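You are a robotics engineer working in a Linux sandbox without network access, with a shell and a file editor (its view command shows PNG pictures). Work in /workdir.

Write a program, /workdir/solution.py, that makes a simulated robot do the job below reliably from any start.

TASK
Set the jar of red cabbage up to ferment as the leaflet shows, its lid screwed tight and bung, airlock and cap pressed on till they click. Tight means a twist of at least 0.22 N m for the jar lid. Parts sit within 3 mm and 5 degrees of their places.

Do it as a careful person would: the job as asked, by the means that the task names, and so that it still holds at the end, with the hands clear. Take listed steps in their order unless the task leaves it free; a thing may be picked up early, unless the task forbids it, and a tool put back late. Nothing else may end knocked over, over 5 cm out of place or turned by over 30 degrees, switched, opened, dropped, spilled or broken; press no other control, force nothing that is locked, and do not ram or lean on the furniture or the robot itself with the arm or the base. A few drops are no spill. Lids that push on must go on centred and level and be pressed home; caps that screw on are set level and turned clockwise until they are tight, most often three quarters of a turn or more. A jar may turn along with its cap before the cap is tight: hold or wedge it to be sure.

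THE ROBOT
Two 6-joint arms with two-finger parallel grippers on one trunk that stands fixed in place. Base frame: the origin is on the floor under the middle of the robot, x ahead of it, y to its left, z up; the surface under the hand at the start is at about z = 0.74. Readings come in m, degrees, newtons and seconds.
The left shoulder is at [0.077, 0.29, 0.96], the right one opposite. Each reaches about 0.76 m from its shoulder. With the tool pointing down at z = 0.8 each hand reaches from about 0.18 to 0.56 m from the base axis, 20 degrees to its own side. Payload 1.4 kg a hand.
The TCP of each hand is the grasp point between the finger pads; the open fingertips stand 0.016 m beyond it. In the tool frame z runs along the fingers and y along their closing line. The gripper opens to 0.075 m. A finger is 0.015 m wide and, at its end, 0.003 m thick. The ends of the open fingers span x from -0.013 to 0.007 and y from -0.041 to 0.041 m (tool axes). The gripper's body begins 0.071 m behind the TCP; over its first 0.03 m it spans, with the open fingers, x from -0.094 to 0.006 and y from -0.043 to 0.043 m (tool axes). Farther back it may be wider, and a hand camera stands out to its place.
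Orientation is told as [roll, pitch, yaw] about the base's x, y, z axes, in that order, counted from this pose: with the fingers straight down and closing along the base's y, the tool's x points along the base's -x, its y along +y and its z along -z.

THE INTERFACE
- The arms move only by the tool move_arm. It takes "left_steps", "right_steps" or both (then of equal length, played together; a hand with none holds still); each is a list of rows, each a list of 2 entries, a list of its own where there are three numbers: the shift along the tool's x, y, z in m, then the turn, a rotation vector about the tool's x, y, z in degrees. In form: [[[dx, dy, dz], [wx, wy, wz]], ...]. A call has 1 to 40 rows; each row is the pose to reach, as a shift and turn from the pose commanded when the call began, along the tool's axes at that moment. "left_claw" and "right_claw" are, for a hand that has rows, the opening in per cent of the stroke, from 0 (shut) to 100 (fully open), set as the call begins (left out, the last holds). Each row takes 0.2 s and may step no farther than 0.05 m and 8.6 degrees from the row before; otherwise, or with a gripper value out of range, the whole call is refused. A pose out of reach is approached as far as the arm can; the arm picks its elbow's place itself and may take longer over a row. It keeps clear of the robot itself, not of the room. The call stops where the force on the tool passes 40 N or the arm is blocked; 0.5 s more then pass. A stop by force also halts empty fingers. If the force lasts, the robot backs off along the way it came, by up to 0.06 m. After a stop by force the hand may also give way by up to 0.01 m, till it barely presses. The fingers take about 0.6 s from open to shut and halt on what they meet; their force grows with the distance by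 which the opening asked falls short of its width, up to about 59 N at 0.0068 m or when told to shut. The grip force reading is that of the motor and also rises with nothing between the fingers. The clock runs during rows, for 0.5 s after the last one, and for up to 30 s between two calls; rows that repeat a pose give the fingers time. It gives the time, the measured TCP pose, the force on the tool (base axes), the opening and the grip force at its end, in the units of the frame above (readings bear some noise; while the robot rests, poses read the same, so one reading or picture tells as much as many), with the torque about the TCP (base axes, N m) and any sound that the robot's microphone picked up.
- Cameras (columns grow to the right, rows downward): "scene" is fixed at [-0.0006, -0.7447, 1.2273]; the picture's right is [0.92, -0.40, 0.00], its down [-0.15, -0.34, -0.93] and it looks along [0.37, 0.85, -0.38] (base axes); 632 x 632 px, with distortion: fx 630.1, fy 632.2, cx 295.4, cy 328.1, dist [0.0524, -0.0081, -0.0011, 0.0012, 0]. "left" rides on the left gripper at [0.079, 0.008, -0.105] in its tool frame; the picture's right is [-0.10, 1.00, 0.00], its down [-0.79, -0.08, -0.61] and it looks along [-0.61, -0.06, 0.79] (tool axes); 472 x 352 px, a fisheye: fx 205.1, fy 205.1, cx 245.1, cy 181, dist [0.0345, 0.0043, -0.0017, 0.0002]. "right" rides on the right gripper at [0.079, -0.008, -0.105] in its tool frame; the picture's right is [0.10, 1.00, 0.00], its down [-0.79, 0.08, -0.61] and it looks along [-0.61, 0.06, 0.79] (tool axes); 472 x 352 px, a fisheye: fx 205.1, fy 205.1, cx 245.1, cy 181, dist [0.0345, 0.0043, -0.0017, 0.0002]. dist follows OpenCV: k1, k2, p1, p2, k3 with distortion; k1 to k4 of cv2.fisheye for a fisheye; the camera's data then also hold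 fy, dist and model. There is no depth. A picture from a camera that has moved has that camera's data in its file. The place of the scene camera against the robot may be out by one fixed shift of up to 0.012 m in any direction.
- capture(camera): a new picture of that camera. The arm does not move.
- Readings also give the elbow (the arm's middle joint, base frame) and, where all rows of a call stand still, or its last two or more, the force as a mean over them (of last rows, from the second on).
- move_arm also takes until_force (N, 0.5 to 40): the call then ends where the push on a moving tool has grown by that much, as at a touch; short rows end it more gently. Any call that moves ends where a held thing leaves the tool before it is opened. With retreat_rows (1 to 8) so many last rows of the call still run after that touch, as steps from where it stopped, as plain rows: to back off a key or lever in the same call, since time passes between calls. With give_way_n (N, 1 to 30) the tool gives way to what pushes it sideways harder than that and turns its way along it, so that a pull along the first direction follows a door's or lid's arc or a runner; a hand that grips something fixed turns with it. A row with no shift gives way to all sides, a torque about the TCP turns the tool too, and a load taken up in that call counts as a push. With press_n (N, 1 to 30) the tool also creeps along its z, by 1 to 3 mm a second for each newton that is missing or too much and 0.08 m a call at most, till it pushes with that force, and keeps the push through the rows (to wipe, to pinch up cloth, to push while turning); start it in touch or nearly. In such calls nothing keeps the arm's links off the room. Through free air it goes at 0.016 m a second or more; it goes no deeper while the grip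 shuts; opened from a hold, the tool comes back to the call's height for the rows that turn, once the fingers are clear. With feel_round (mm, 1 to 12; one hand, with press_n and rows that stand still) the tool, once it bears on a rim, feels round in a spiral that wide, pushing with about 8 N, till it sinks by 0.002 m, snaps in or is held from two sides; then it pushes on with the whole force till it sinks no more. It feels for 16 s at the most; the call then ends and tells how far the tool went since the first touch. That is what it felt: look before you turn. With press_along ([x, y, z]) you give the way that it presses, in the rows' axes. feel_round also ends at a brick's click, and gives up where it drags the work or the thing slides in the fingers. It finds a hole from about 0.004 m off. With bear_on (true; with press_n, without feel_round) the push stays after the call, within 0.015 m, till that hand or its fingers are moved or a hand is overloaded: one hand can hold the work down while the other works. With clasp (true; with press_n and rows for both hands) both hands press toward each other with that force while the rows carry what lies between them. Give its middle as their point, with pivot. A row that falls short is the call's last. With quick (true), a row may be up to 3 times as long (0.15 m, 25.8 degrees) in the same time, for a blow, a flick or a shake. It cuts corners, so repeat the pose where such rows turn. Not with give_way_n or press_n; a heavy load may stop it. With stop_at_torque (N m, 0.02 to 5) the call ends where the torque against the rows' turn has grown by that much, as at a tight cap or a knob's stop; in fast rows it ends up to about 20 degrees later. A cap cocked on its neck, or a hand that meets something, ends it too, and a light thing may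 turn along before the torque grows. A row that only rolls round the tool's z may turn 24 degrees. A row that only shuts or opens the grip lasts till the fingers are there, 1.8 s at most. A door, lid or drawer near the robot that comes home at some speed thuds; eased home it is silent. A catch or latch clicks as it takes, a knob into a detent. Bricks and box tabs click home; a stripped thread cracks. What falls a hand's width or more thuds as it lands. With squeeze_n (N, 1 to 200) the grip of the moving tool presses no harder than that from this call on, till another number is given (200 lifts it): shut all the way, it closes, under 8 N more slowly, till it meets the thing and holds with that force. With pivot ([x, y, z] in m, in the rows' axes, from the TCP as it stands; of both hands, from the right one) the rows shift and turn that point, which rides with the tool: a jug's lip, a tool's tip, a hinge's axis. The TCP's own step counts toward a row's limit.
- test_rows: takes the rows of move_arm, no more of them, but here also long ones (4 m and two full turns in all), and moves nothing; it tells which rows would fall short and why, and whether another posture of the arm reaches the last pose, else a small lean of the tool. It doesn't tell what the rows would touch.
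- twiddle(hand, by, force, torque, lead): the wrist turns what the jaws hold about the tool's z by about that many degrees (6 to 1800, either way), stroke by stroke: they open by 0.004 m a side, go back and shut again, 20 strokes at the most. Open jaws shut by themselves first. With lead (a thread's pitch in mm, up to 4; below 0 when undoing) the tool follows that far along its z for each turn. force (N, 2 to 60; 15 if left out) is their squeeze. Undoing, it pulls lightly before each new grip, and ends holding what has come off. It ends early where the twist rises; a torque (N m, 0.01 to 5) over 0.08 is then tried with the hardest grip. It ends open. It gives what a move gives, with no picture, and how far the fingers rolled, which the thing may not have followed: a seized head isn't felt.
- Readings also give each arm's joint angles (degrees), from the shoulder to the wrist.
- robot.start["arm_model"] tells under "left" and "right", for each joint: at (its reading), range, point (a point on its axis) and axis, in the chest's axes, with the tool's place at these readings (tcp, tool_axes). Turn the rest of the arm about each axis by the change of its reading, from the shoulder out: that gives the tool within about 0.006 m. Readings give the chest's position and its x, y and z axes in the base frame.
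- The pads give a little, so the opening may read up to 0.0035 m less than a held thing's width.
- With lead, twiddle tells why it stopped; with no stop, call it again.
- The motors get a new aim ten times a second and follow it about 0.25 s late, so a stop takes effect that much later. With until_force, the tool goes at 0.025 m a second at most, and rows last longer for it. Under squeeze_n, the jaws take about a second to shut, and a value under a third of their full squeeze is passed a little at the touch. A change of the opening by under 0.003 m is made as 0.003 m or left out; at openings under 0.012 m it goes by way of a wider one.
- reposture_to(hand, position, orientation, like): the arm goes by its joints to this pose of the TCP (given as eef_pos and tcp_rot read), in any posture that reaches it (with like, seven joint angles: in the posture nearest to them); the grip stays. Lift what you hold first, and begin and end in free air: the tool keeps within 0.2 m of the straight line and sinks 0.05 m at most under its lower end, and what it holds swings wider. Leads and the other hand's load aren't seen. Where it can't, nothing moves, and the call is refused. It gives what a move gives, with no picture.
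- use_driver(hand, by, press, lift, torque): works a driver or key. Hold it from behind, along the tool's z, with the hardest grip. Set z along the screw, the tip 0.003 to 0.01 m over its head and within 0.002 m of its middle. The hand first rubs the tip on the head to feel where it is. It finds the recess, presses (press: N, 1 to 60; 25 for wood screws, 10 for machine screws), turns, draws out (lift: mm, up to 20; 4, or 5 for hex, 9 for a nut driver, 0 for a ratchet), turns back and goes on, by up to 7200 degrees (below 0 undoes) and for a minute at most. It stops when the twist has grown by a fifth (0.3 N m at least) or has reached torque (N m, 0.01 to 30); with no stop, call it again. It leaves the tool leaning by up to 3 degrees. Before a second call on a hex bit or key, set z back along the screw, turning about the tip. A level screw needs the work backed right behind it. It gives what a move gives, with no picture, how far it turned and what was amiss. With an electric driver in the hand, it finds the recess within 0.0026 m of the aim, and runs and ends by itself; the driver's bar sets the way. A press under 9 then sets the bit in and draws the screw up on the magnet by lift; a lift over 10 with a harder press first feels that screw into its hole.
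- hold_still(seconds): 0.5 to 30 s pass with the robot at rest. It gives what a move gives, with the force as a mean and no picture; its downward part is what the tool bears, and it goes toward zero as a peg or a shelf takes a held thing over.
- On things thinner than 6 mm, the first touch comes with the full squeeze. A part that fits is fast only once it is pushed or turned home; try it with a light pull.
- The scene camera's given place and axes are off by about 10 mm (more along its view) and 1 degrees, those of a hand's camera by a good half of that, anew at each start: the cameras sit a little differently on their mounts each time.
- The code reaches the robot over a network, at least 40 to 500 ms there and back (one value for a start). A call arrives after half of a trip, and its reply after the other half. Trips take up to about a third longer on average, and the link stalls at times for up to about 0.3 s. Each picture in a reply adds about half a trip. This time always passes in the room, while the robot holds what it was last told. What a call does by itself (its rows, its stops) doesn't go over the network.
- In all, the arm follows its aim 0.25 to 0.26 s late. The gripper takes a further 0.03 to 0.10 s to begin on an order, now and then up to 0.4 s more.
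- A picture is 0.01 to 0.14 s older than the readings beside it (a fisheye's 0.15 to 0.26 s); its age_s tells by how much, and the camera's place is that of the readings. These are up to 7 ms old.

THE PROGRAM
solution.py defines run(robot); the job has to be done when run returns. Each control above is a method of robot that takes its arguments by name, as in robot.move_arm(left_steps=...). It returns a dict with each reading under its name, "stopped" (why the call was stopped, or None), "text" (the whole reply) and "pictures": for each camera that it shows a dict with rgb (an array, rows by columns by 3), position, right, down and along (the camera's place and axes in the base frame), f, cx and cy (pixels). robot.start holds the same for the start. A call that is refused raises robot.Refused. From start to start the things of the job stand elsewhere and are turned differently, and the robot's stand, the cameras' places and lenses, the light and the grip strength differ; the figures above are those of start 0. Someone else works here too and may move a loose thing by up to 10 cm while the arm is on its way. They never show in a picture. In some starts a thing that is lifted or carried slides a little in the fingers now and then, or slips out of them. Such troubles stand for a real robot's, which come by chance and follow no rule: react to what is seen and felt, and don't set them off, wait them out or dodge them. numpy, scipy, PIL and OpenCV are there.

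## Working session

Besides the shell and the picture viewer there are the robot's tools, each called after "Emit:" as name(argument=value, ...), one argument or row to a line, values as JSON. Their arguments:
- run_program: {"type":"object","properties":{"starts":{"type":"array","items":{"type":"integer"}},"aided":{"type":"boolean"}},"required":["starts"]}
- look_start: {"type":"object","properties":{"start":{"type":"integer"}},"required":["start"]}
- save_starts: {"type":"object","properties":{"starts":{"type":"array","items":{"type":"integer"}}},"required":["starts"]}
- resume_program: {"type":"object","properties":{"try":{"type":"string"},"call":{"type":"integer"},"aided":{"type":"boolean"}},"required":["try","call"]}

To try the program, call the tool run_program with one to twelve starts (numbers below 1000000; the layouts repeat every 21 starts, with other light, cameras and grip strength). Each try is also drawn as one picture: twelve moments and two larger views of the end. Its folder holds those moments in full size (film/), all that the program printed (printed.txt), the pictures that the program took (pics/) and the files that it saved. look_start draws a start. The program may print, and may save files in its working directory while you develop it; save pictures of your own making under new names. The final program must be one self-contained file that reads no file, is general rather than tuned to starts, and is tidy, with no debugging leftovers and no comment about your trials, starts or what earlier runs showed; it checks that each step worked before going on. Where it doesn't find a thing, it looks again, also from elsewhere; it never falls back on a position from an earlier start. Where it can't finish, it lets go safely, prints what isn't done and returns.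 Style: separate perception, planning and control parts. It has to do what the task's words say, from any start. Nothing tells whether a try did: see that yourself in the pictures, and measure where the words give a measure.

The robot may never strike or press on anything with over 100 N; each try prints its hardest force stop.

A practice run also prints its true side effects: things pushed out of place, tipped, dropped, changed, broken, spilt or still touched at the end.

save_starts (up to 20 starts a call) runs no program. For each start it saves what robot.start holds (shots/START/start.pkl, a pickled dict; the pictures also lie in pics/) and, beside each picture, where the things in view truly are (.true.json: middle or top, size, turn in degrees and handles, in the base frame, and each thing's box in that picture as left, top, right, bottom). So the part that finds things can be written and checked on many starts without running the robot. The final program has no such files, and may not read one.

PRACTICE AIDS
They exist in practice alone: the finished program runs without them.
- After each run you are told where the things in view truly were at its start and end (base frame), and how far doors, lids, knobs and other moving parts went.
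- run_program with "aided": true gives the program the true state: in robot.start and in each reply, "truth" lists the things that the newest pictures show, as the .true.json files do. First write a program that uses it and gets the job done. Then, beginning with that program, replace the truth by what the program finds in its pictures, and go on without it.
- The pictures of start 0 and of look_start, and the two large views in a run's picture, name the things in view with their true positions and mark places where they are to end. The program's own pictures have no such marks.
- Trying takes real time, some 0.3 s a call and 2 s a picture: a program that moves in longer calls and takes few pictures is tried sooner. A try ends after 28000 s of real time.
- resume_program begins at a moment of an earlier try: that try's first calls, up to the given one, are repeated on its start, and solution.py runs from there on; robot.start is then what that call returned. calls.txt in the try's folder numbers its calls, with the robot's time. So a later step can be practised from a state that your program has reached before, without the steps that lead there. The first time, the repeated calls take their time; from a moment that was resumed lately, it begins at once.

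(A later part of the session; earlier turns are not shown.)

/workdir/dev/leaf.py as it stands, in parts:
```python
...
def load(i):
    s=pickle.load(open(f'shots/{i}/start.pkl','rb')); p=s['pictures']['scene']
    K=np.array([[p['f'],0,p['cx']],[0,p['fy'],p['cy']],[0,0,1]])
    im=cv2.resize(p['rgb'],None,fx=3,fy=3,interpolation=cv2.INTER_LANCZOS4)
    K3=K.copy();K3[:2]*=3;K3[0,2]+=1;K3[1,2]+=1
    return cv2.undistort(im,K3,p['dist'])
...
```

View /tmp/ref.png

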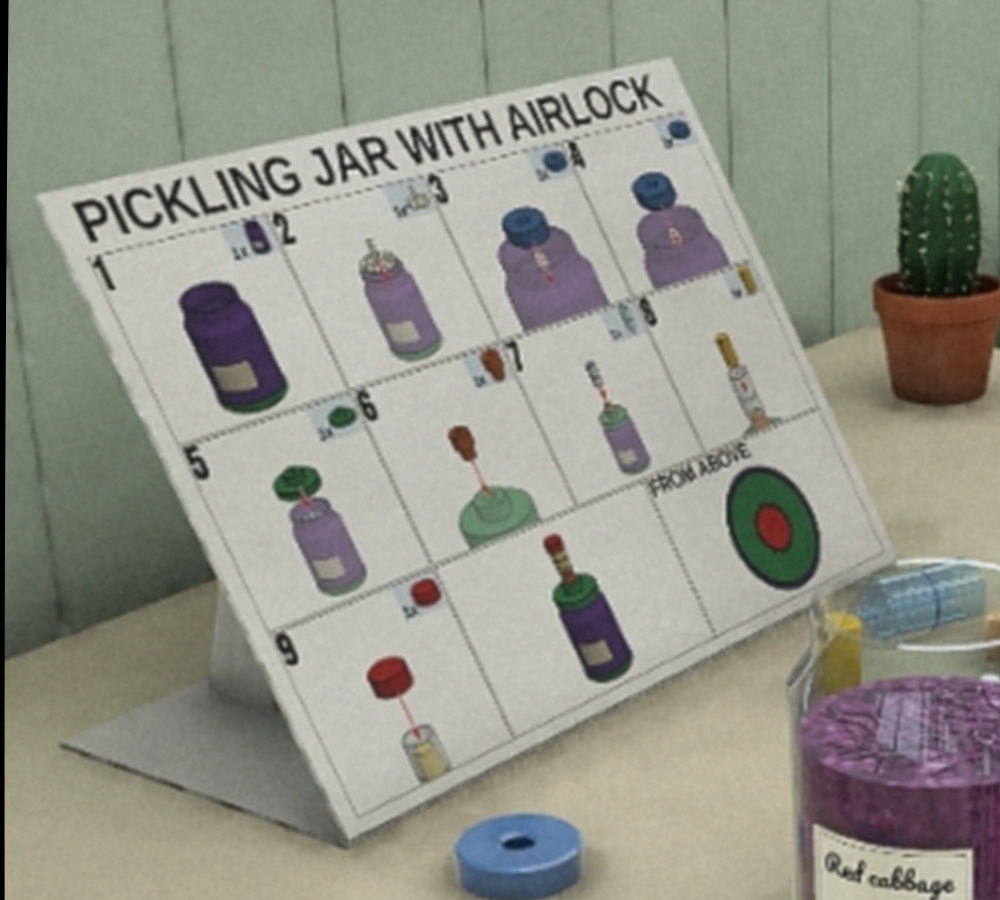

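```bash
cd /workdir && cat > dev/lay.py <<'E'
import json,pickle
def truth(i):
    T={}
    for c in ['scene','left','right']:
        for t in json.load(open(f'/workdir/shots/{i}/pics/000_{c}.true.json'))['things']:
            k=(t['name'],tuple(t['centre']))
            if k not in T: T[k]=t
    return list(T.values())
if __name__=='__main__':
  for i in range(12,24):
    s=pickle.load(open(f'/workdir/shots/{i}/start.pkl','rb'))
    T=truth(i)
    def f(n): return ' '.join('(%.2f,%.2f)'%tuple(t['centre'][:2])+(' %.0f'%t['yaw'] if n.startswith('airlock') and n in('airlock','airlock stand') else '') for t in T if t['name']==n)
    print(i,'jar',f('pickling jar'),'grid',f('pressing grid'),'w',f('pickle weight'),'lid',f('jar lid'),'bung',f('rubber bung'),'air',f('airlock'),'st',f('airlock stand'),'fl',f('airlock float'),'cap',f('airlock cap'))
  for i in range(0,24):
    s=pickle.load(open(f'/workdir/shots/{i}/start.pkl','rb'))
    print(i,s['left_eef_pos'],s['right_eef_pos'],s['left_tcp_rot'],s['right_tcp_rot'], s['pictures']['scene']['position'], round(s['pictures']['scene']['f']),s['pictures']['left']['f'],s['pictures']['left']['rgb'].shape, set(t['foot_top_z'][0] for t in truth(i)))
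  print({t['name']:t['size'] for i in range(40) for t in truth(i)})
  print(set((t['name'],tuple(t['size'])) for i in range(40) for t in truth(i)))
E
python3 dev/lay.py
python3 - <<'E'
import json,cv2,numpy as np
import sys
sys.path.insert(0,'/workdir/dev')
rows=[]
for n in ['airlock','jar lid','rubber bung','pressing grid','airlock float','airlock stand','airlock cap','pickle weight']:
    L=[]
    for i in range(40):
        for t in json.load(open(f'/workdir/shots/{i}/pics/000_scene.true.json'))['things']:
            if t['name']==n:
                b=t['box'];L.append((-(b[2]-b[0])*(b[3]-b[1]),i,b))
    L.sort()
    r=[]
    for _,i,b in L[:6]:
        im=cv2.imread(f'/workdir/shots/{i}/pics/000_scene.png')
        c=((b[0]+b[2])/2,(b[1]+b[3])/2);h=int(max(b[2]-b[0],b[3]-b[1])*1.1)
        r.append(cv2.resize(cv2.getRectSubPix(im,(h,h),c),(300,300),interpolation=cv2.INTER_CUBIC))
    rows.append(np.hstack(r))
cv2.imwrite('/tmp/a.png',np.vstack(rows[:4]))
cv2.imwrite('/tmp/b.png',np.vstack(rows[4:]))
E
```

```text
12 jar (0.51,0.08) grid (0.43,0.31) w (0.45,0.20) (0.62,0.45) lid (0.48,0.49) bung (0.37,0.07) air (0.65,-0.01) 97 st  fl (0.46,-0.21) cap (0.45,-0.08)
13 jar (0.38,0.05) grid (0.52,0.17) w (0.79,0.25) (0.57,-0.01) lid (0.69,0.07) bung (0.34,-0.38) air (0.51,-0.18) 152 st (0.39,-0.22) -135 fl (0.22,-0.22) cap (0.47,-0.07)
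14 jar (0.61,0.20) grid (0.46,0.10) w (0.59,-0.01) (0.61,0.37) lid (0.43,0.41) bung (0.47,0.23) air (0.38,-0.03) 67 st (0.57,-0.13) -90 fl (0.52,0.02) cap (0.38,-0.18)
15 jar (0.52,0.23) grid (0.29,0.35) w (0.38,0.31) (0.57,0.41) lid (0.41,0.48) bung (0.61,0.03) air (0.37,0.07) -171 st (0.47,-0.03) -90 fl (0.48,0.07) cap (0.25,-0.03)
16 jar (0.60,0.10) grid (0.38,0.21) w (0.69,0.51) (0.58,0.34) lid (0.43,0.44) bung (0.50,0.27) air (0.53,-0.27) 105 st (0.57,-0.08) -90 fl (0.42,-0.01) cap (0.35,0.04)
17 jar (0.46,0.19) grid (0.80,0.25) w (0.66,0.19) (0.63,0.10) lid (0.75,0.42) bung (0.27,-0.08) air (0.50,0.03) -153 st (0.39,-0.14) -135 fl (0.28,0.00) cap (0.34,0.09)
18 jar (0.50,0.11) grid (0.58,0.40) w (0.49,0.34) (0.31,0.36) lid (0.38,0.46) bung (0.62,0.03) air (0.48,-0.20) 146 st (0.53,-0.08) -90 fl (0.42,-0.12) cap (0.44,-0.03)
19 jar (0.51,0.09) grid (0.42,0.28) w (0.54,0.28) (0.64,0.43) lid (0.41,0.50) bung (0.35,0.15) air (0.38,-0.14) 113 st  fl (0.41,-0.22) cap (0.48,-0.04)
20 jar (0.39,0.00) grid (0.49,0.17) w (0.21,0.10) (0.20,0.23) lid (0.15,0.51) bung (0.39,0.19) air (0.50,-0.11) -51 st (0.56,-0.02) -50 fl (0.60,-0.12) cap (0.55,0.10)
21 jar (0.51,0.07) grid (0.32,0.18) w (0.34,0.29) (0.54,0.24) lid (0.52,0.38) bung (0.43,-0.29) air (0.37,0.04) -75 st (0.47,-0.08) -90 fl (0.25,0.07) cap (0.35,-0.17)
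22 jar (0.52,0.08) grid (0.46,-0.08) w (0.68,-0.02) (0.56,0.23) lid (0.73,0.32) bung (0.27,-0.05) air (0.46,-0.25) -158 st (0.39,-0.22) -135 fl (0.51,-0.19) cap (0.28,-0.23)
23 jar (0.58,0.02) grid (0.40,0.29) w (0.41,-0.05) (0.53,0.33) lid (0.42,0.54) bung (0.32,-0.18) air (0.51,0.23) 66 st (0.53,-0.13) -90 fl (0.42,-0.17) cap (0.38,-0.29)
0 [0.3089, 0.1253, 1.0054] [0.2569, -0.0946, 1.0051] [-0.3, 0.0, -0.2] [0.5, -0.2, 0.0] [-6.0000e-04 -7.4470e-01  1.2273e+00] 630 205.1 (352, 472, 3) {0.74}
1 [0.2787, 0.4364, 1.0033] [0.2917, -0.1639, 1.0052] [0.4, -0.1, 0.2] [0.4, -0.3, 0.1] [0.7122 0.9313 1.2389] 832 205.1 (352, 472, 3) {0.74}
2 [0.2912, 0.4112, 1.0039] [0.315, -0.2373, 1.0305] [0.3, 0.2, 0.1] [0.3, 0.0, 0.1] [-0.052  -1.0289  1.2162] 888 205.1 (352, 472, 3) {0.74}
3 [0.2802, 0.4323, 1.0044] [0.284, -0.175, 1.0054] [0.5, 0.0, 0.1] [0.1, 0.1, 0.1] [0.4916 0.8872 1.144 ] 616 205.1 (352, 472, 3) {0.74}
4 [0.2943, 0.4109, 1.0035] [0.2955, -0.2617, 1.0054] [0.4, -0.1, 0.1] [0.2, 0.0, 0.1] [ 0.1942 -1.1853  1.2277] 870 205.1 (352, 472, 3) {0.74}
5 [0.2695, 0.4532, 1.0041] [0.3005, -0.1464, 1.0053] [0.5, 0.0, 0.2] [0.3, -0.2, 0.1] [0.3427 0.9437 1.1035] 796 205.1 (352, 472, 3) {0.74}
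6 [0.2898, 0.4196, 1.0039] [0.3024, -0.2533, 1.0051] [0.5, -0.1, 0.1] [0.1, 0.1, 0.1] [0.0793 0.8366 1.116 ] 556 205.1 (352, 472, 3) {0.74}
7 [0.3217, 0.2298, 1.0049] [0.2634, -0.0725, 1.0052] [-0.4, -0.4, -0.1] [0.3, 0.0, 0.1] [ 0.1752 -1.0411  1.2982] 888 205.1 (352, 472, 3) {0.74}
8 [0.2822, 0.4325, 1.0037] [0.2836, -0.1752, 1.0053] [0.6, -0.1, 0.1] [0.1, 0.2, 0.1] [-0.1813  1.1321  1.2679] 878 205.1 (352, 472, 3) {0.74}
9 [0.3036, 0.1408, 1.0051] [0.3082, -0.1254, 1.0057] [0.1, -0.1, -0.2] [0.0, 0.3, 0.2] [-0.1212  1.1999  1.4074] 888 205.1 (352, 472, 3) {0.74}
10 [0.2883, 0.4226, 1.0029] [0.2904, -0.1641, 1.0042] [0.6, -0.2, 0.2] [0.2, 0.1, 0.2] [ 0.0873 -0.7656  1.1799] 645 205.1 (352, 472, 3) {0.74}
11 [0.3394, 0.2593, 1.0053] [0.2712, -0.027, 1.0055] [-0.2, 0.0, -0.1] [0.3, 0.1, 0.1] [-0.1087  0.9655  1.0879] 627 205.1 (352, 472, 3) {0.74}
12 [0.3041, 0.1381, 1.0053] [0.2675, -0.4509, 1.0013] [-0.1, 0.1, -0.1] [-0.5, 0.0, -0.1] [0.049  1.2151 1.4317] 888 205.1 (352, 472, 3) {0.74}
13 [0.2778, 0.4354, 1.0015] [0.3226, -0.2271, 1.0054] [0.5, 0.1, 0.1] [0.2, 0.0, 0.1] [1.2539 1.0215 1.2525] 855 205.1 (352, 472, 3) {0.74}
14 [0.235, 0.4896, 1.0044] [0.2657, -0.0601, 1.0055] [0.6, 0.0, 0.2] [0.0, 0.2, 0.2] [ 0.0754 -0.5903  1.1031] 767 205.1 (352, 472, 3) {0.74}
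15 [0.2933, 0.2632, 1.0053] [0.2716, -0.0255, 1.0056] [0.2, 0.4, -0.2] [0.4, 0.1, 0.1] [ 0.2946 -0.514   1.2155] 648 205.1 (352, 472, 3) {0.74}
16 [0.2026, 0.5174, 1.005] [0.2711, -0.0353, 1.0053] [0.5, 0.2, 0.1] [0.5, 0.0, 0.1] [-0.1053 -1.0032  1.2963] 888 205.1 (352, 472, 3) {0.74}
17 [0.2964, 0.2609, 1.005] [0.2639, -0.0671, 1.0055] [-0.1, 0.0, 0.0] [0.0, 0.2, 0.2] [0.6915 1.3344 1.3377] 865 205.1 (352, 472, 3) {0.74}
18 [0.2339, 0.4909, 1.0042] [0.2686, -0.0494, 1.0053] [0.6, 0.1, 0.2] [0.2, 0.1, 0.1] [0.0655 0.8795 1.0909] 594 205.1 (352, 472, 3) {0.74}
19 [0.2383, 0.4852, 1.0046] [0.2793, -0.4352, 1.0034] [0.5, 0.1, 0.2] [-0.5, -0.1, -0.2] [0.1251 0.9583 1.1151] 652 205.1 (352, 472, 3) {0.74}
20 [0.2787, 0.1839, 1.0054] [0.2663, -0.0586, 1.0058] [0.3, 0.2, -0.2] [0.3, 0.1, 0.1] [ 0.5741 -0.7333  1.1626] 702 205.1 (352, 472, 3) {0.74, 0.733}
21 [0.3094, 0.127, 1.0054] [0.2605, -0.0825, 1.0051] [0.1, -0.1, -0.2] [0.4, -0.1, 0.0] [ 0.2221 -0.8121  1.2013] 747 205.1 (352, 472, 3) {0.74}
22 [0.2782, 0.4362, 1.0251] [0.3014, -0.1454, 1.0054] [0.4, -0.1, 0.2] [0.4, -0.2, 0.1] [0.7903 0.9404 1.1001] 612 205.1 (352, 472, 3) {0.74}
23 [0.2924, 0.4121, 1.004] [0.3201, -0.23, 1.0052] [0.4, 0.0, 0.1] [0.3, 0.0, 0.2] [-0.4714 -1.6878  1.7643] 888 205.1 (352, 472, 3) {0.74}
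{'pickling jar': [0.113, 0.113, 0.15], 'pressing grid': [0.08, 0.08, 0.046], 'pickle weight': [0.054, 0.054, 0.016], 'airlock float': [0.022, 0.022, 0.036], 'jar lid': [0.104, 0.104, 0.033], 'rubber bung': [0.028, 0.028, 0.03], 'airlock': [0.034, 0.034, 0.08], 'airlock cap': [0.042, 0.042, 0.016], 'airlock stand': [0.07, 0.06, 0.024], 'leaflet': [0.42, 0.193, 0.265]}
{('jar lid', (0.104, 0.104, 0.033)), ('pickling jar', (0.113, 0.113, 0.15)), ('airlock', (0.034, 0.034, 0.08)), ('airlock cap', (0.042, 0.042, 0.016)), ('pressing grid', (0.08, 0.08, 0.046)), ('airlock stand', (0.07, 0.06, 0.024)), ('airlock float', (0.022, 0.022, 0.036)), ('leaflet', (0.42, 0.193, 0.265)), ('rubber bung', (0.028, 0.028, 0.03)), ('pickle weight', (0.054, 0.054, 0.016))}Traceback (most recent call last):
  File "<stdin>", line 10, in <module>
KeyError: 'box'
```

View /tmp/a.png

```text
The path /tmp/a.png does not exist. Please provide a valid path.
```

Emit:
look_start(
  start=1,
)

```text
t: 0.0
left_eef_pos: [0.2787, 0.4364, 1.0033]
left_tcp_rot: [0.4, -0.1, 0.2]
left_force: [0.7, 0.0, 0.8]
left_ft_torque: [-0.02, 0.01, 0.03]
left_grip_width: 0.075
left_grasp_force: 0.1
left_joint angles: [-27.3, 5.2, 0.0, 93.9, 80.7, 90.3, -27.1]
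left_elbow: [0.0989, 0.32, 1.2229]
right_eef_pos: [0.2917, -0.1639, 1.0052]
right_tcp_rot: [0.4, -0.3, 0.1]
right_force: [0.4, 0.6, -0.9]
right_ft_torque: [-0.03, -0.03, 0.02]
right_grip_width: 0.075
right_grasp_force: 0.1
right_joint angles: [26.2, 7.4, 0.0, 90.9, 81.2, 89.8, 26.0]
right_elbow: [0.1088, -0.276, 1.2221]
chest position: [-0.0, 0.0, 0.9601]
chest axes: [[1.0, 0.0004, 0.0], [-0.0004, 1.0, 0.0], [0.0, 0.0, 1.0]]
pictures: runs/003_start1/pics/000_scene.png, runs/003_start1/pics/000_right.png, runs/003_start1/pics/000_left.png
```

```bash
cd /workdir && python3 - <<'E'
import json,cv2,numpy as np
rows=[]
for n in ['airlock','jar lid','rubber bung','pressing grid','airlock float','airlock stand','airlock cap','pickling jar']:
    L=[]
    for i in range(40):
        for t in json.load(open(f'/workdir/shots/{i}/pics/000_scene.true.json'))['things']:
            if t['name']==n and 'box' in t:
                b=t['box'];L.append((-(b[2]-b[0])*(b[3]-b[1]),i,b))
            if t['name']=='leaflet' and n=='airlock': print(i,t)
    L.sort()
    r=[]
    for _,i,b in L[:5]:
        im=cv2.imread(f'/workdir/shots/{i}/pics/000_scene.png')
        c=((b[0]+b[2])/2,(b[1]+b[3])/2);h=int(max(b[2]-b[0],b[3]-b[1])*1.1)
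        r.append(cv2.resize(cv2.getRectSubPix(im,(h,h),c),(300,300),interpolation=cv2.INTER_CUBIC))
    rows.append(np.hstack(r))
cv2.imwrite('/tmp/a.png',np.vstack(rows[:4]))
cv2.imwrite('/tmp/b.png',np.vstack(rows[4:]))
E
python3 -c "
import sys; sys.path.insert(0,'dev')
from lay import truth
for t in truth(20): print(t)"
```

```text
1 {'name': 'leaflet', 'centre': [0.665, -0.274, 0.873], 'size': [0.42, 0.193, 0.265], 'yaw': -136.0, 'tilt': 0, 'foot_top_z': [0.74, 1.005], 'box': [9, 100, 300, 366]}
13 {'name': 'leaflet', 'centre': [0.71, -0.254, 0.873], 'size': [0.42, 0.193, 0.265], 'yaw': -145.0, 'tilt': 0, 'foot_top_z': [0.74, 1.005], 'box': [-43, 195, 137, 434]}
20 {'name': 'leaflet', 'centre': [0.542, 0.405, 0.873], 'size': [0.42, 0.193, 0.265], 'yaw': -56.0, 'tilt': 0, 'foot_top_z': [0.74, 1.005], 'box': [380, 176, 624, 413]}
22 {'name': 'leaflet', 'centre': [0.665, -0.274, 0.873], 'size': [0.42, 0.193, 0.265], 'yaw': -136.0, 'tilt': 0, 'foot_top_z': [0.74, 1.005], 'box': [-1, 218, 221, 406]}
{'name': 'pickling jar', 'centre': [0.391, 0.002, 0.815], 'size': [0.113, 0.113, 0.15], 'yaw': 71.0, 'tilt': 0, 'foot_top_z': [0.74, 0.89], 'box': [286, 324, 382, 476]}
{'name': 'pressing grid', 'centre': [0.493, 0.173, 0.763], 'size': [0.08, 0.08, 0.046], 'yaw': 122.0, 'tilt': 0, 'foot_top_z': [0.74, 0.786], 'box': [407, 375, 466, 420]}
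{'name': 'pickle weight', 'centre': [0.212, 0.096, 0.748], 'size': [0.054, 0.054, 0.016], 'yaw': -161.0, 'tilt': 0, 'foot_top_z': [0.74, 0.756], 'box': [208, 387, 246, 412]}
{'name': 'pickle weight', 'centre': [0.196, 0.227, 0.748], 'size': [0.054, 0.054, 0.016], 'yaw': -180.0, 'tilt': 0, 'foot_top_z': [0.74, 0.756], 'box': [233, 355, 267, 377]}
{'name': 'airlock float', 'centre': [0.604, -0.12, 0.758], 'size': [0.022, 0.022, 0.036], 'yaw': 93.0, 'tilt': 0, 'foot_top_z': [0.74, 0.776], 'box': [502, 506, 531, 551]}
{'name': 'jar lid', 'centre': [0.147, 0.514, 0.756], 'size': [0.104, 0.104, 0.033], 'yaw': -136.0, 'tilt': 0, 'foot_top_z': [0.74, 0.773], 'box': [254, 297, 306, 325]}
{'name': 'rubber bung', 'centre': [0.388, 0.193, 0.755], 'size': [0.028, 0.028, 0.03], 'yaw': 102.0, 'tilt': 0, 'foot_top_z': [0.74, 0.77]}
{'name': 'airlock', 'centre': [0.497, -0.106, 0.757], 'size': [0.034, 0.034, 0.08], 'yaw': -51.0, 'tilt': 90, 'foot_top_z': [0.733, 0.781], 'box': [364, 482, 442, 528]}
{'name': 'airlock cap', 'centre': [0.551, 0.099, 0.748], 'size': [0.042, 0.042, 0.016], 'yaw': 0.0, 'tilt': 0, 'foot_top_z': [0.74, 0.756], 'box': [458, 418, 493, 444]}
{'name': 'leaflet', 'centre': [0.542, 0.405, 0.873], 'size': [0.42, 0.193, 0.265], 'yaw': -56.0, 'tilt': 0, 'foot_top_z': [0.74, 1.005], 'box': [380, 176, 624, 413]}
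{'name': 'airlock stand', 'centre': [0.56, -0.016, 0.752], 'size': [0.07, 0.06, 0.024], 'yaw': -50.0, 'tilt': 0, 'foot_top_z': [0.74, 0.764], 'box': [435, 445, 521, 505]}
```

View /tmp/a.png

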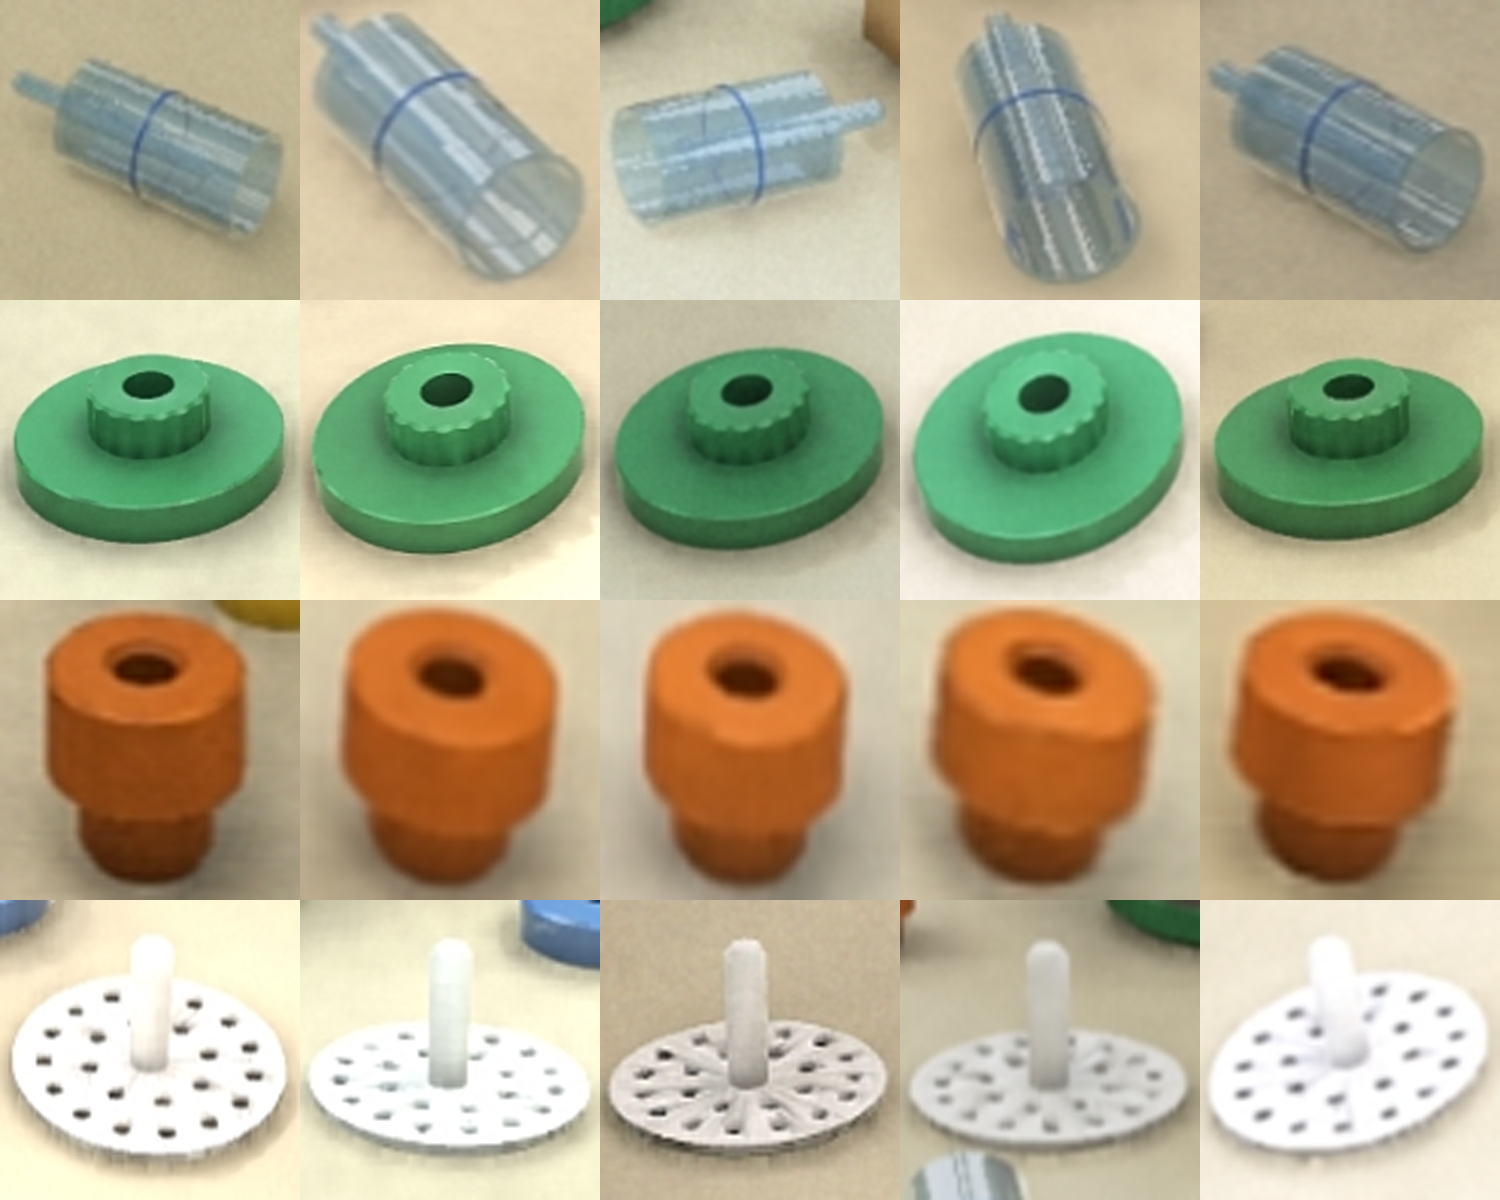

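View /tmp/b.png

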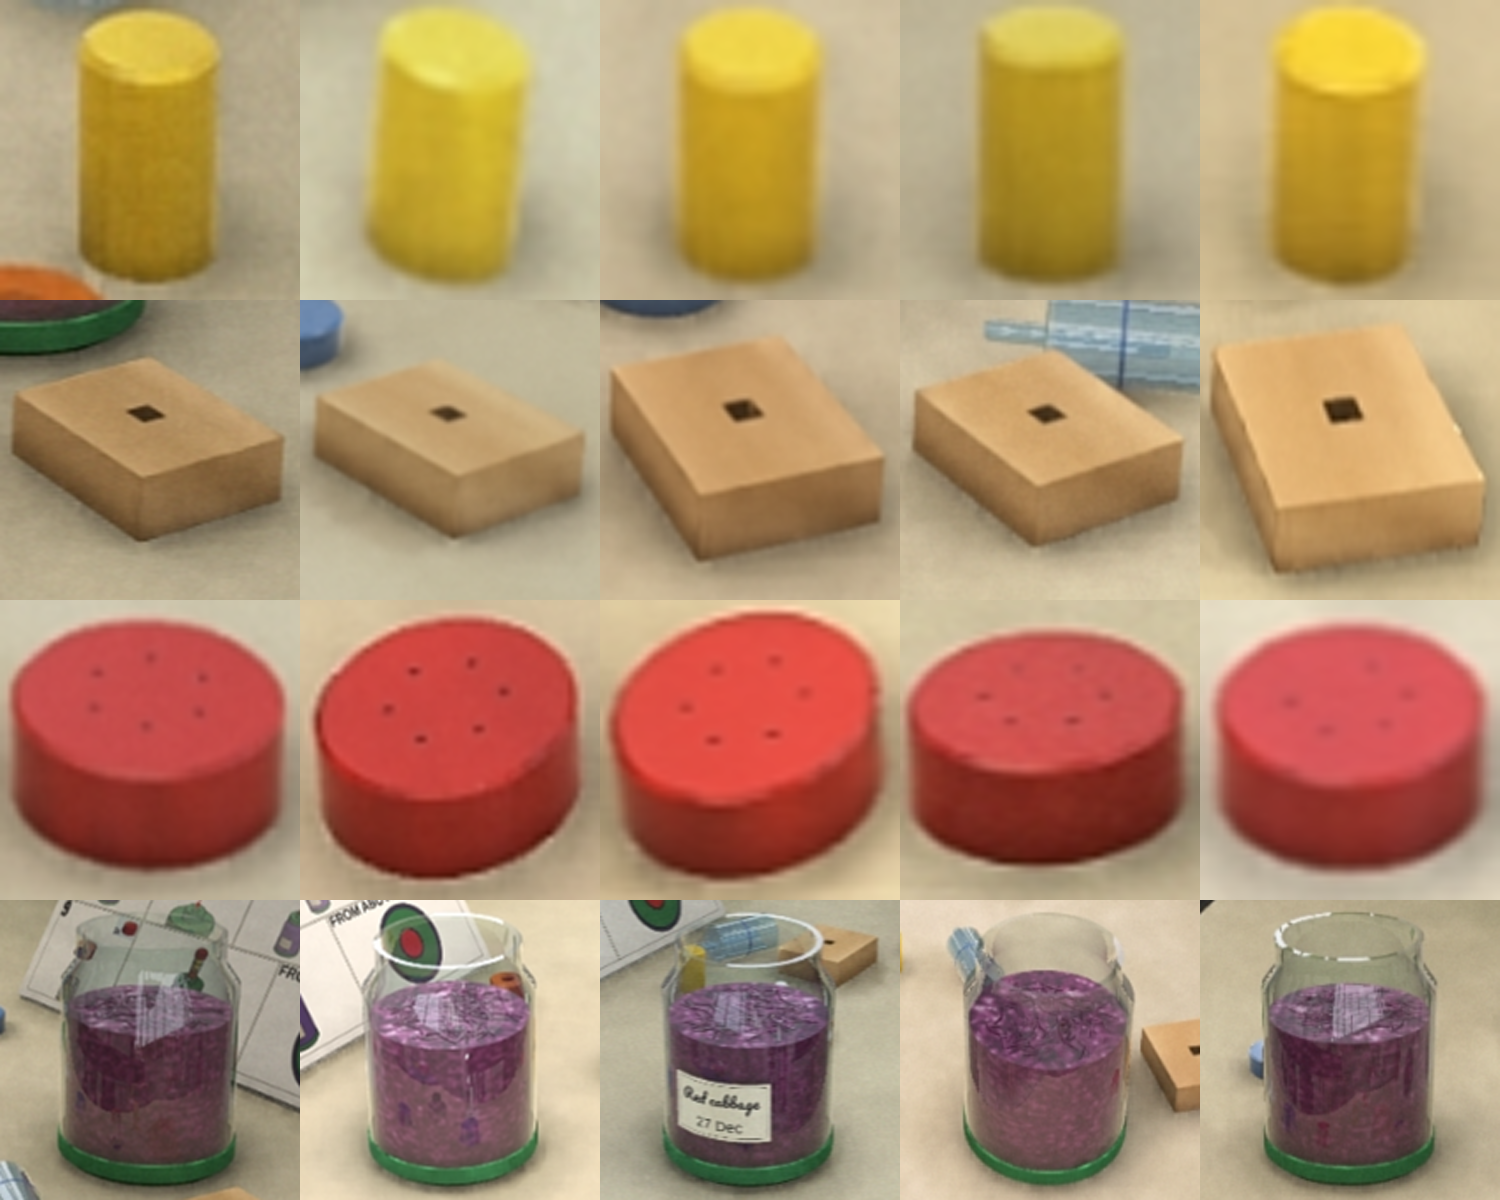

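View /workdir/shots/20/pics/000_scene.png

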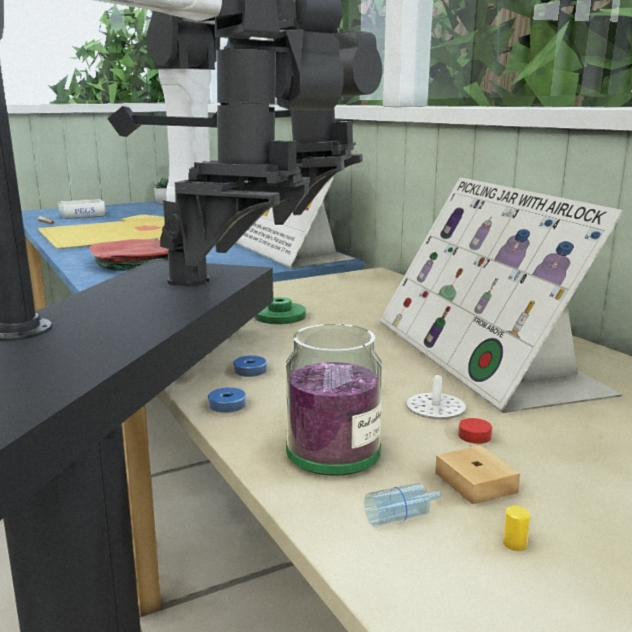

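```bash
cd /workdir && cat > solution.py <<'E'
import numpy as np, pickle, time
from scipy.spatial.transform import Rotation as Rot
def run(robot):
    print([a for a in dir(robot) if not a.startswith('_')])
    log=[robot.start]
    def show(r,tag):
        print('==',tag,{k:(v if k!='pictures' else list(v)) for k,v in r.items() if k not in('text','truth','arm_model')})
        log.append(r)
    z=[0,0,0]
    r=robot.move_arm(left_steps=[[[-0.02*i,0,0],z] for i in range(1,4)]); show(r,'fwd'); print(r['text'])
    r=robot.capture(camera='left'); show(r,'cap'); print(r['text'])
    r=robot.hold_still(seconds=1); show(r,'hold')
    print(robot.test_rows(left_steps=[[[-0.4,0,0],z]]))
    for k in range(6):
        r=robot.move_arm(left_steps=[[[-0.001,0,0],z]]); print(r['t'],r['left_eef_pos'],r['left_tcp_rot'],r['left_force'],r['left_joint angles'])
    for k in range(6):
        r=robot.move_arm(left_steps=[[[0.001,0,0],z]]); print(r['t'],r['left_eef_pos'],r['left_tcp_rot'],r['left_force'],r['left_joint angles'])
    for k in range(6):
        r=robot.move_arm(left_steps=[[[0.0,0,0.001],z]]); print(r['t'],r['left_eef_pos'],r['left_tcp_rot'],r['left_force'],r['left_joint angles'])
    for c in (50,20,0):
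        r=robot.move_arm(left_steps=[[z,z]]*4,left_claw=c,right_steps=[[z,z]]*4,right_claw=c); show(r,'claw')
        log.append(robot.capture(camera='left'))
    pickle.dump(log,open('log.pkl','wb'))
E
```

```text
(no output)
```

Emit:
run_program(
  starts=[0],
  aided=true,
)

```text
start 0: the program ran to its end; ended at 26 s after 28 calls; force stops 0; side effects: none; picture: runs/004_start0/film.png
truly, at the start (base frame, m): pickling jar middle [0.513, 0.074, 0.815], turned 56.0 degrees; pressing grid middle [0.319, 0.179, 0.763], turned -15.0 degrees; pickle weight middle [0.341, 0.293, 0.748], turned 13.0 degrees; pickle weight middle [0.535, 0.238, 0.748], turned 48.0 degrees; airlock float middle [0.246, 0.07, 0.758], turned -41.0 degrees; jar lid middle [0.524, 0.382, 0.756], turned 165.0 degrees; rubber bung middle [0.426, -0.287, 0.755], turned -81.0 degrees; airlock middle [0.37, 0.044, 0.757], turned -75.0 degrees; airlock cap middle [0.349, -0.17, 0.748], turned -6.0 degrees; airlock stand middle [0.475, -0.08, 0.752], turned -90.0 degrees
truly, at the end (base frame, m): pickling jar middle [0.513, 0.074, 0.815], turned 56.0 degrees; pressing grid middle [0.319, 0.179, 0.763], turned -15.0 degrees; pickle weight middle [0.341, 0.293, 0.748], turned 13.0 degrees; pickle weight middle [0.535, 0.238, 0.748], turned 48.0 degrees; airlock float middle [0.246, 0.07, 0.758], turned -41.0 degrees; jar lid middle [0.524, 0.382, 0.756], turned 165.0 degrees; rubber bung middle [0.426, -0.287, 0.755], turned -81.0 degrees; airlock middle [0.37, 0.044, 0.757], turned -75.0 degrees; airlock cap middle [0.349, -0.17, 0.748], turned -6.0 degrees; airlock stand middle [0.475, -0.08, 0.752], turned -90.0 degrees; leaflet middle [0.746, 0.03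, 0.873], turned -82.0 degrees
_force': [-0.3, 0.8, -0.5], 'right_mean force': [0.06, 0.08, 0.09], 'right_ft_torque': [0.0, 0.02, 0.01], 'right_grip_width': 0.038, 'right_grasp_force': 0.1, 'right_joint angles': [40.4, 9.5, 0.0, 88.5, 81.5, 89.8, 40.4], 'right_elbow': [0.1091, -0.2587, 1.2201], "left joints allow a turn about the tool's z of": [150.0, -90.0], "right joints allow a turn about the tool's z of": [80.0, -170.0], 'chest position': [-0.0001, 0.0, 0.9599], 'chest axes': [[1.0, 0.0, 0.0], [0.0, 1.0, 0.0], [0.0, 0.0, 1.0]], 'pictures': []}
== claw {'stopped': None, 't': 23.3, 'left_eef_pos': [0.3672, 0.1256, 0.9971], 'left_tcp_rot': [-0.4, -0.4, 0.0], 'left_force': [-1.2, 0.2, -0.6], 'left_mean force': [-0.55, 0.17, -0.2], 'left_ft_torque': [-0.01, -0.05, 0.02], 'left_grip_width': 0.0149, 'left_grasp_force': 0.0, 'left_joint angles': [26.3, 27.4, 0.0, 66.5, 85.6, 89.8, 26.3], 'left_elbow': [0.187, 0.2373, 1.194], 'right_eef_pos': [0.2568, -0.0946, 1.005], 'right_tcp_rot': [0.4, -0.2, 0.0], 'right_force': [0.5, -0.9, 1.1], 'right_mean force': [-0.12, 0.08, -0.08], 'right_ft_torque': [0.03, 0.0, -0.02], 'right_grip_width': 0.0149, 'right_grasp_force': 0.1, 'right_joint angles': [40.4, 9.5, 0.0, 88.5, 81.5, 89.8, 40.4], 'right_elbow': [0.1091, -0.2587, 1.2201], "left joints allow a turn about the tool's z of": [150.0, -90.0], "right joints allow a turn about the tool's z of": [80.0, -170.0], 'chest position': [-0.0001, 0.0, 0.9599], 'chest axes': [[1.0, 0.0, 0.0], [0.0, 1.0, 0.0], [0.0, 0.0, 1.0]], 'pictures': []}
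== claw {'stopped': None, 't': 25.3, 'left_eef_pos': [0.3673, 0.1257, 0.997], 'left_tcp_rot': [-0.4, -0.4, 0.0], 'left_force': [0.4, -1.3, -1.0], 'left_mean force': [0.08, -0.13, -0.06], 'left_ft_torque': [-0.01, 0.0, -0.01], 'left_grip_width': 0.0, 'left_grasp_force': 45.4, 'left_joint angles': [26.3, 27.4, 0.0, 66.5, 85.6, 89.8, 26.3], 'left_elbow': [0.187, 0.2373, 1.194], 'right_eef_pos': [0.2568, -0.0946, 1.005], 'right_tcp_rot': [0.4, -0.2, 0.0], 'right_force': [-0.3, 0.2, 0.1], 'right_mean force': [-0.02, 0.08, 0.03], 'right_ft_torque': [0.03, -0.01, 0.03], 'right_grip_width': 0.0, 'right_grasp_force': 45.1, 'right_joint angles': [40.4, 9.5, 0.0, 88.5, 81.5, 89.8, 40.4], 'right_elbow': [0.1091, -0.2587, 1.2201], "left joints allow a turn about the tool's z of": [150.0, -90.0], "right joints allow a turn about the tool's z of": [80.0, -170.0], 'chest position': [-0.0001, 0.0, 0.9599], 'chest axes': [[1.0, 0.0, 0.0], [0.0, 1.0, 0.0], [0.0, 0.0, 1.0]], 'pictures': []}
```

```bash
cd /workdir; ls -R runs | head -60
```

```text
runs:
003_start1
004_start0

runs/003_start1:
pics

runs/003_start1/pics:
000_left.json
000_left.png
000_right.json
000_right.png
000_scene.json
000_scene.png

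runs/004_start0:
calls.txt
film
film.png
log.pkl
pics
printed.txt
solution.py

runs/004_start0/film:
00_0s.png
01_0s.png
02_5s.png
03_5s.png
04_11s.png
05_11s.png
06_16s.png
07_16s.png
08_21s.png
09_21s.png
10_26s.png
11_26s.png

runs/004_start0/pics:
000_left.json
000_left.png
000_right.json
000_right.png
000_scene.json
000_scene.png
002_left.json
002_left.png
028_left.json
028_left.png
030_left.json
030_left.png
032_left.json
032_left.png
```

```bash
cd /workdir; cut -c1-900 runs/004_start0/printed.txt | head -70; head -5 runs/004_start0/calls.txt
```

```text
['Refused', 'start']
== fwd {'stopped': None, 't': 1.2, 'left_eef_pos': [0.3691, 0.1254, 1.0046], 'left_tcp_rot': [-0.3, -0.1, 0.0], 'left_force': [-2.6, 0.6, -1.4], 'left_ft_torque': [0.0, -0.01, 0.02], 'left_grip_width': 0.0751, 'left_grasp_force': 0.1, 'left_joint angles': [26.2, 28.5, 0.0, 63.1, 88.1, 89.8, 26.2], 'left_elbow': [0.1909, 0.2351, 1.1921], 'right_eef_pos': [0.2569, -0.0946, 1.0051], 'right_tcp_rot': [0.5, -0.2, 0.0], 'right_force': [0.3, 0.4, 0.3], 'right_ft_torque': [0.0, 0.01, 0.02], 'right_grip_width': 0.0751, 'right_grasp_force': 0.1, 'right_joint angles': [40.4, 9.5, 0.0, 88.5, 81.5, 89.8, 40.4], 'right_elbow': [0.1091, -0.2587, 1.2201], "left joints allow a turn about the tool's z of": [0.0, -90.0], 'chest position': [-0.0001, 0.0, 0.9599], 'chest axes': [[1.0, 0.0, 0.0], [0.0, 1.0, 0.0], [0.0, 0.0, 1.0]], 'pictures': []}
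t: 1.2
left_eef_pos: [0.3691, 0.1254, 1.0046]
left_tcp_rot: [-0.3, -0.1, 0.0]
left_force: [-2.6, 0.6, -1.4]
left_ft_torque: [0.0, -0.01, 0.02]
left_grip_width: 0.0751
left_grasp_force: 0.1
left_joint angles: [26.2, 28.5, 0.0, 63.1, 88.1, 89.8, 26.2]
left_elbow: [0.1909, 0.2351, 1.1921]
right_eef_pos: [0.2569, -0.0946, 1.0051]
right_tcp_rot: [0.5, -0.2, 0.0]
right_force: [0.3, 0.4, 0.3]
right_ft_torque: [0.0, 0.01, 0.02]
right_grip_width: 0.0751
right_grasp_force: 0.1
right_joint angles: [40.4, 9.5, 0.0, 88.5, 81.5, 89.8, 40.4]
right_elbow: [0.1091, -0.2587, 1.2201]
left joints allow a turn about the tool's z of: [0.0, -90.0]
chest position: [-0.0001, 0.0, 0.9599]
chest axes: [[1.0, 0.0, 0.0], [0.0, 1.0, 0.0], [0.0, 0.0, 1.0]]
== cap {'stopped': None, 'taken': '', 'pictures': ['left']}
taken
== hold {'stopped': None, 't': 3.2, 'left_eef_pos': [0.3693, 0.1253, 1.0046], 'left_tcp_rot': [-0.3, -0.2, 0.0], 'left_force': [-1.7, 0.5, -0.3], 'left_mean force': [-1.57, 0.5, -0.77], 'left_ft_torque': [-0.02, 0.02, 0.0], 'left_grip_width': 0.0751, 'left_grasp_force': 0.1, 'left_joint angles': [26.2, 28.5, 0.0, 63.1, 88.0, 89.8, 26.2], 'left_elbow': [0.1909, 0.2351, 1.1921], 'right_eef_pos': [0.2569, -0.0946, 1.0051], 'right_tcp_rot': [0.5, -0.2, 0.0], 'right_force': [0.2, -0.4, 0.3], 'right_mean force': [0.05, -0.09, 0.09], 'right_ft_torque': [0.01, -0.02, -0.02], 'right_grip_width': 0.0751, 'right_grasp_force': 0.0, 'right_joint angles': [40.4, 9.5, 0.0, 88.5, 81.5, 89.8, 40.4], 'right_elbow': [0.1091, -0.2587, 1.2201], 'chest position': [-0.0001, 0.0, 0.9599], 'chest axes': [[1.0, 0.0, 0.0], [0.0, 1.0, 0.0], [0.0, 0.0, 1.0]], 'pictures': []}
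{'stopped': None, 'text': 'left hand would fall short: row 1 (row 1: joint 4 at its end (1 is at the shoulder); short by 0.401 m and 0.0 degrees; no clear posture reaches the last pose from here)', 'left hand would fall short': 'row 1 (row 1: joint 4 at its end (1 is at the shoulder); short by 0.401 m and 0.0 degrees; no clear posture reaches the last pose from here)', 'truth': [{'name': 'pickling jar', 'centre': [0.513, 0.074, 0.815], 'size': [0.113, 0.113, 0.15], 'yaw': 56.0, 'tilt': 0, 'foot_top_z': [0.74, 0.89]}, {'name': 'pressing grid', 'centre': [0.319, 0.179, 0.763], 'size': [0.08, 0.08, 0.046], 'yaw': -15.0, 'tilt': 0, 'foot_top_z': [0.74, 0.786]}, {'name': 'pickle weight', 'centre': [0.341, 0.293, 0.748], 'size': [0.054, 0.054, 0.016], 'yaw': 13.0, 'tilt': 0, 'foot_top_z': [0.74, 0.756]}, {'name': 'pickle weight', 'centre': [0.535, 0.238, 0.748], 'size': [0.054, 0.054, 0.016], 
4.3 [0.3695, 0.1255, 1.0045] [-0.4, -0.3, 0.1] [1.8, -0.6, 1.5] [26.2, 28.4, 0.0, 63.3, 87.8, 89.8, 26.2]
5.2 [0.37, 0.1252, 1.0042] [-0.4, -0.3, 0.1] [-1.0, 0.7, -0.8] [26.2, 28.6, 0.0, 63.1, 87.9, 89.8, 26.2]
6.1 [0.3704, 0.1262, 1.0038] [-0.4, -0.3, 0.1] [-1.9, 0.9, -1.0] [26.0, 28.6, 0.0, 63.1, 87.9, 89.8, 26.2]
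7.0 [0.3704, 0.1262, 1.0038] [-0.4, -0.3, 0.1] [-1.0, 0.7, -1.6] [26.0, 28.6, 0.0, 63.1, 87.9, 89.8, 26.2]
7.9 [0.3718, 0.126, 1.0032] [-0.4, -0.3, 0.1] [-1.2, 0.2, -0.5] [25.9, 28.9, 0.0, 62.8, 87.9, 89.8, 26.1]
8.8 [0.3731, 0.1253, 1.0039] [-0.4, -0.4, 0.1] [-2.1, 0.9, -0.2] [26.0, 29.3, 0.0, 62.1, 88.1, 89.8, 26.1]
9.7 [0.3723, 0.1256, 1.0027] [-0.3, -0.2, 0.1] [1.6, 0.1, 0.7] [26.0, 29.2, 0.0, 62.5, 88.0, 89.8, 26.1]
10.6 [0.3716, 0.1257, 1.003] [-0.3, -0.2, 0.1] [1.7, 0.0, 0.7] [26.0, 29.0, 0.0, 62.7, 88.0, 89.8, 26.1]
11.5 [0.3701, 0.126, 1.0026] [-0.3, -0.1, 0.0] [2.1, -0.8, 0.5] [26.1, 28.7, 0.0, 63.3, 87.8, 89.8, 26.1]
12.4 [0.3687, 0.1258, 1.0032] [-0.3, -0.1, -0.1] [1.1, 0.3, 0.2] [26.2, 28.4, 0.0, 63.6, 87.8, 89.8, 26.1]
13.3 [0.3686, 0.1258, 1.0032] [-0.3, -0.1, -0.1] [2.0, -0.6, 0.9] [26.2, 28.4, 0.0, 63.6, 87.8, 89.8, 26.1]
14.1 [0.3673, 0.1263, 1.003] [-0.3, -0.1, -0.1] [2.8, -0.3, 1.4] [26.2, 28.0, 0.0, 64.4, 87.5, 89.8, 26.2]
15.0 [0.3666, 0.126, 1.0025] [-0.3, -0.1, -0.1] [1.7, -1.1, 1.2] [26.3, 27.9, 0.0, 64.6, 87.4, 89.8, 26.2]
15.9 [0.3669, 0.1265, 1.0011] [-0.3, -0.1, 0.0] [0.5, -0.6, 1.2] [26.2, 27.8, 0.0, 65.0, 87.0, 89.8, 26.2]
16.8 [0.3671, 0.1257, 1.0006] [-0.3, -0.1, 0.0] [0.7, 0.0, 0.7] [26.3, 27.8, 0.0, 65.1, 86.8, 89.8, 26.3]
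17.7 [0.3673, 0.126, 0.9996] [-0.3, -0.1, 0.0] [-0.2, -0.3, -0.4] [26.3, 27.8, 0.0, 65.3, 86.6, 89.8, 26.3]
18.6 [0.367, 0.1258, 0.998] [-0.3, -0.1, 0.0] [1.7, -0.7, 0.7] [26.3, 27.7, 0.0, 65.9, 86.2, 89.8, 26.3]
19.5 [0.3668, 0.126, 0.9966] [-0.3, -0.1, 0.0] [-0.1, -0.6, 0.4] [26.3, 27.6, 0.0, 66.4, 85.9, 89.8, 26.3]
== claw {'stopped': None, 't': 21.3, 'left_eef_pos': [0.367, 0.1255, 0.9964], 'left_tcp_rot': [-0.4, -0.3, -0.1], 'left_force': [0.4, 0.2, -0.6], 'left_mean force': [0.86, -0.5, 0.14], 'left_ft_torque': [0.01, -0.02, 0.01], 'left_grip_width': 0.038, 'left_grasp_force': 0.1, 'left_joint angles': [26.3, 27.4, 0.0, 66.7, 85.5, 89.8, 26.3], 'left_elbow': [0.187, 0.2373, 1.194], 'right_eef_pos': [0.2568, -0.0946, 1.005], 'right_tcp_rot': [0.4, -0.2, 0.0], 'right_force': [-0.3, 0.8, -0.5], 'right_mean force': [0.06, 0.08, 0.09], 'right_ft_torque': [0.0, 0.02, 0.01], 'right_grip_width': 0.038, 'right_grasp_force': 0.1, 'right_joint angles': [40.4, 9.5, 0.0, 88.5, 81.5, 89.8, 40.4], 'right_elbow': [0.1091, -0.2587, 1.2201], "left joints allow a turn about the tool's z of": [150.0, -90.0], "right joints allow a turn about the tool's z of": [80.0, -170.0], 'chest position': [-0.0001, 0.0, 0.9599],
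== claw {'stopped': None, 't': 23.3, 'left_eef_pos': [0.3672, 0.1256, 0.9971], 'left_tcp_rot': [-0.4, -0.4, 0.0], 'left_force': [-1.2, 0.2, -0.6], 'left_mean force': [-0.55, 0.17, -0.2], 'left_ft_torque': [-0.01, -0.05, 0.02], 'left_grip_width': 0.0149, 'left_grasp_force': 0.0, 'left_joint angles': [26.3, 27.4, 0.0, 66.5, 85.6, 89.8, 26.3], 'left_elbow': [0.187, 0.2373, 1.194], 'right_eef_pos': [0.2568, -0.0946, 1.005], 'right_tcp_rot': [0.4, -0.2, 0.0], 'right_force': [0.5, -0.9, 1.1], 'right_mean force': [-0.12, 0.08, -0.08], 'right_ft_torque': [0.03, 0.0, -0.02], 'right_grip_width': 0.0149, 'right_grasp_force': 0.1, 'right_joint angles': [40.4, 9.5, 0.0, 88.5, 81.5, 89.8, 40.4], 'right_elbow': [0.1091, -0.2587, 1.2201], "left joints allow a turn about the tool's z of": [150.0, -90.0], "right joints allow a turn about the tool's z of": [80.0, -170.0], 'chest position': [-0.0001, 0.0, 0
== claw {'stopped': None, 't': 25.3, 'left_eef_pos': [0.3673, 0.1257, 0.997], 'left_tcp_rot': [-0.4, -0.4, 0.0], 'left_force': [0.4, -1.3, -1.0], 'left_mean force': [0.08, -0.13, -0.06], 'left_ft_torque': [-0.01, 0.0, -0.01], 'left_grip_width': 0.0, 'left_grasp_force': 45.4, 'left_joint angles': [26.3, 27.4, 0.0, 66.5, 85.6, 89.8, 26.3], 'left_elbow': [0.187, 0.2373, 1.194], 'right_eef_pos': [0.2568, -0.0946, 1.005], 'right_tcp_rot': [0.4, -0.2, 0.0], 'right_force': [-0.3, 0.2, 0.1], 'right_mean force': [-0.02, 0.08, 0.03], 'right_ft_torque': [0.03, -0.01, 0.03], 'right_grip_width': 0.0, 'right_grasp_force': 45.1, 'right_joint angles': [40.4, 9.5, 0.0, 88.5, 81.5, 89.8, 40.4], 'right_elbow': [0.1091, -0.2587, 1.2201], "left joints allow a turn about the tool's z of": [150.0, -90.0], "right joints allow a turn about the tool's z of": [80.0, -170.0], 'chest position': [-0.0001, 0.0, 0.9599
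1 1.2 s move_arm
2 1.4 s capture
3 3.2 s hold_still
4 3.4 s test_rows
5 4.3 s move_arm
```

```bash
cd /workdir; python3 - <<'E'
import cv2,numpy as np
ims=[cv2.resize(cv2.imread(f'runs/004_start0/pics/{k}_left.png'),None,fx=2,fy=2,interpolation=cv2.INTER_CUBIC) for k in ['002','028','030','032']]
cv2.imwrite('/tmp/a.png',np.vstack([np.hstack(ims[:2]),np.hstack(ims[2:])]))
E
```

```text
(no output)
```

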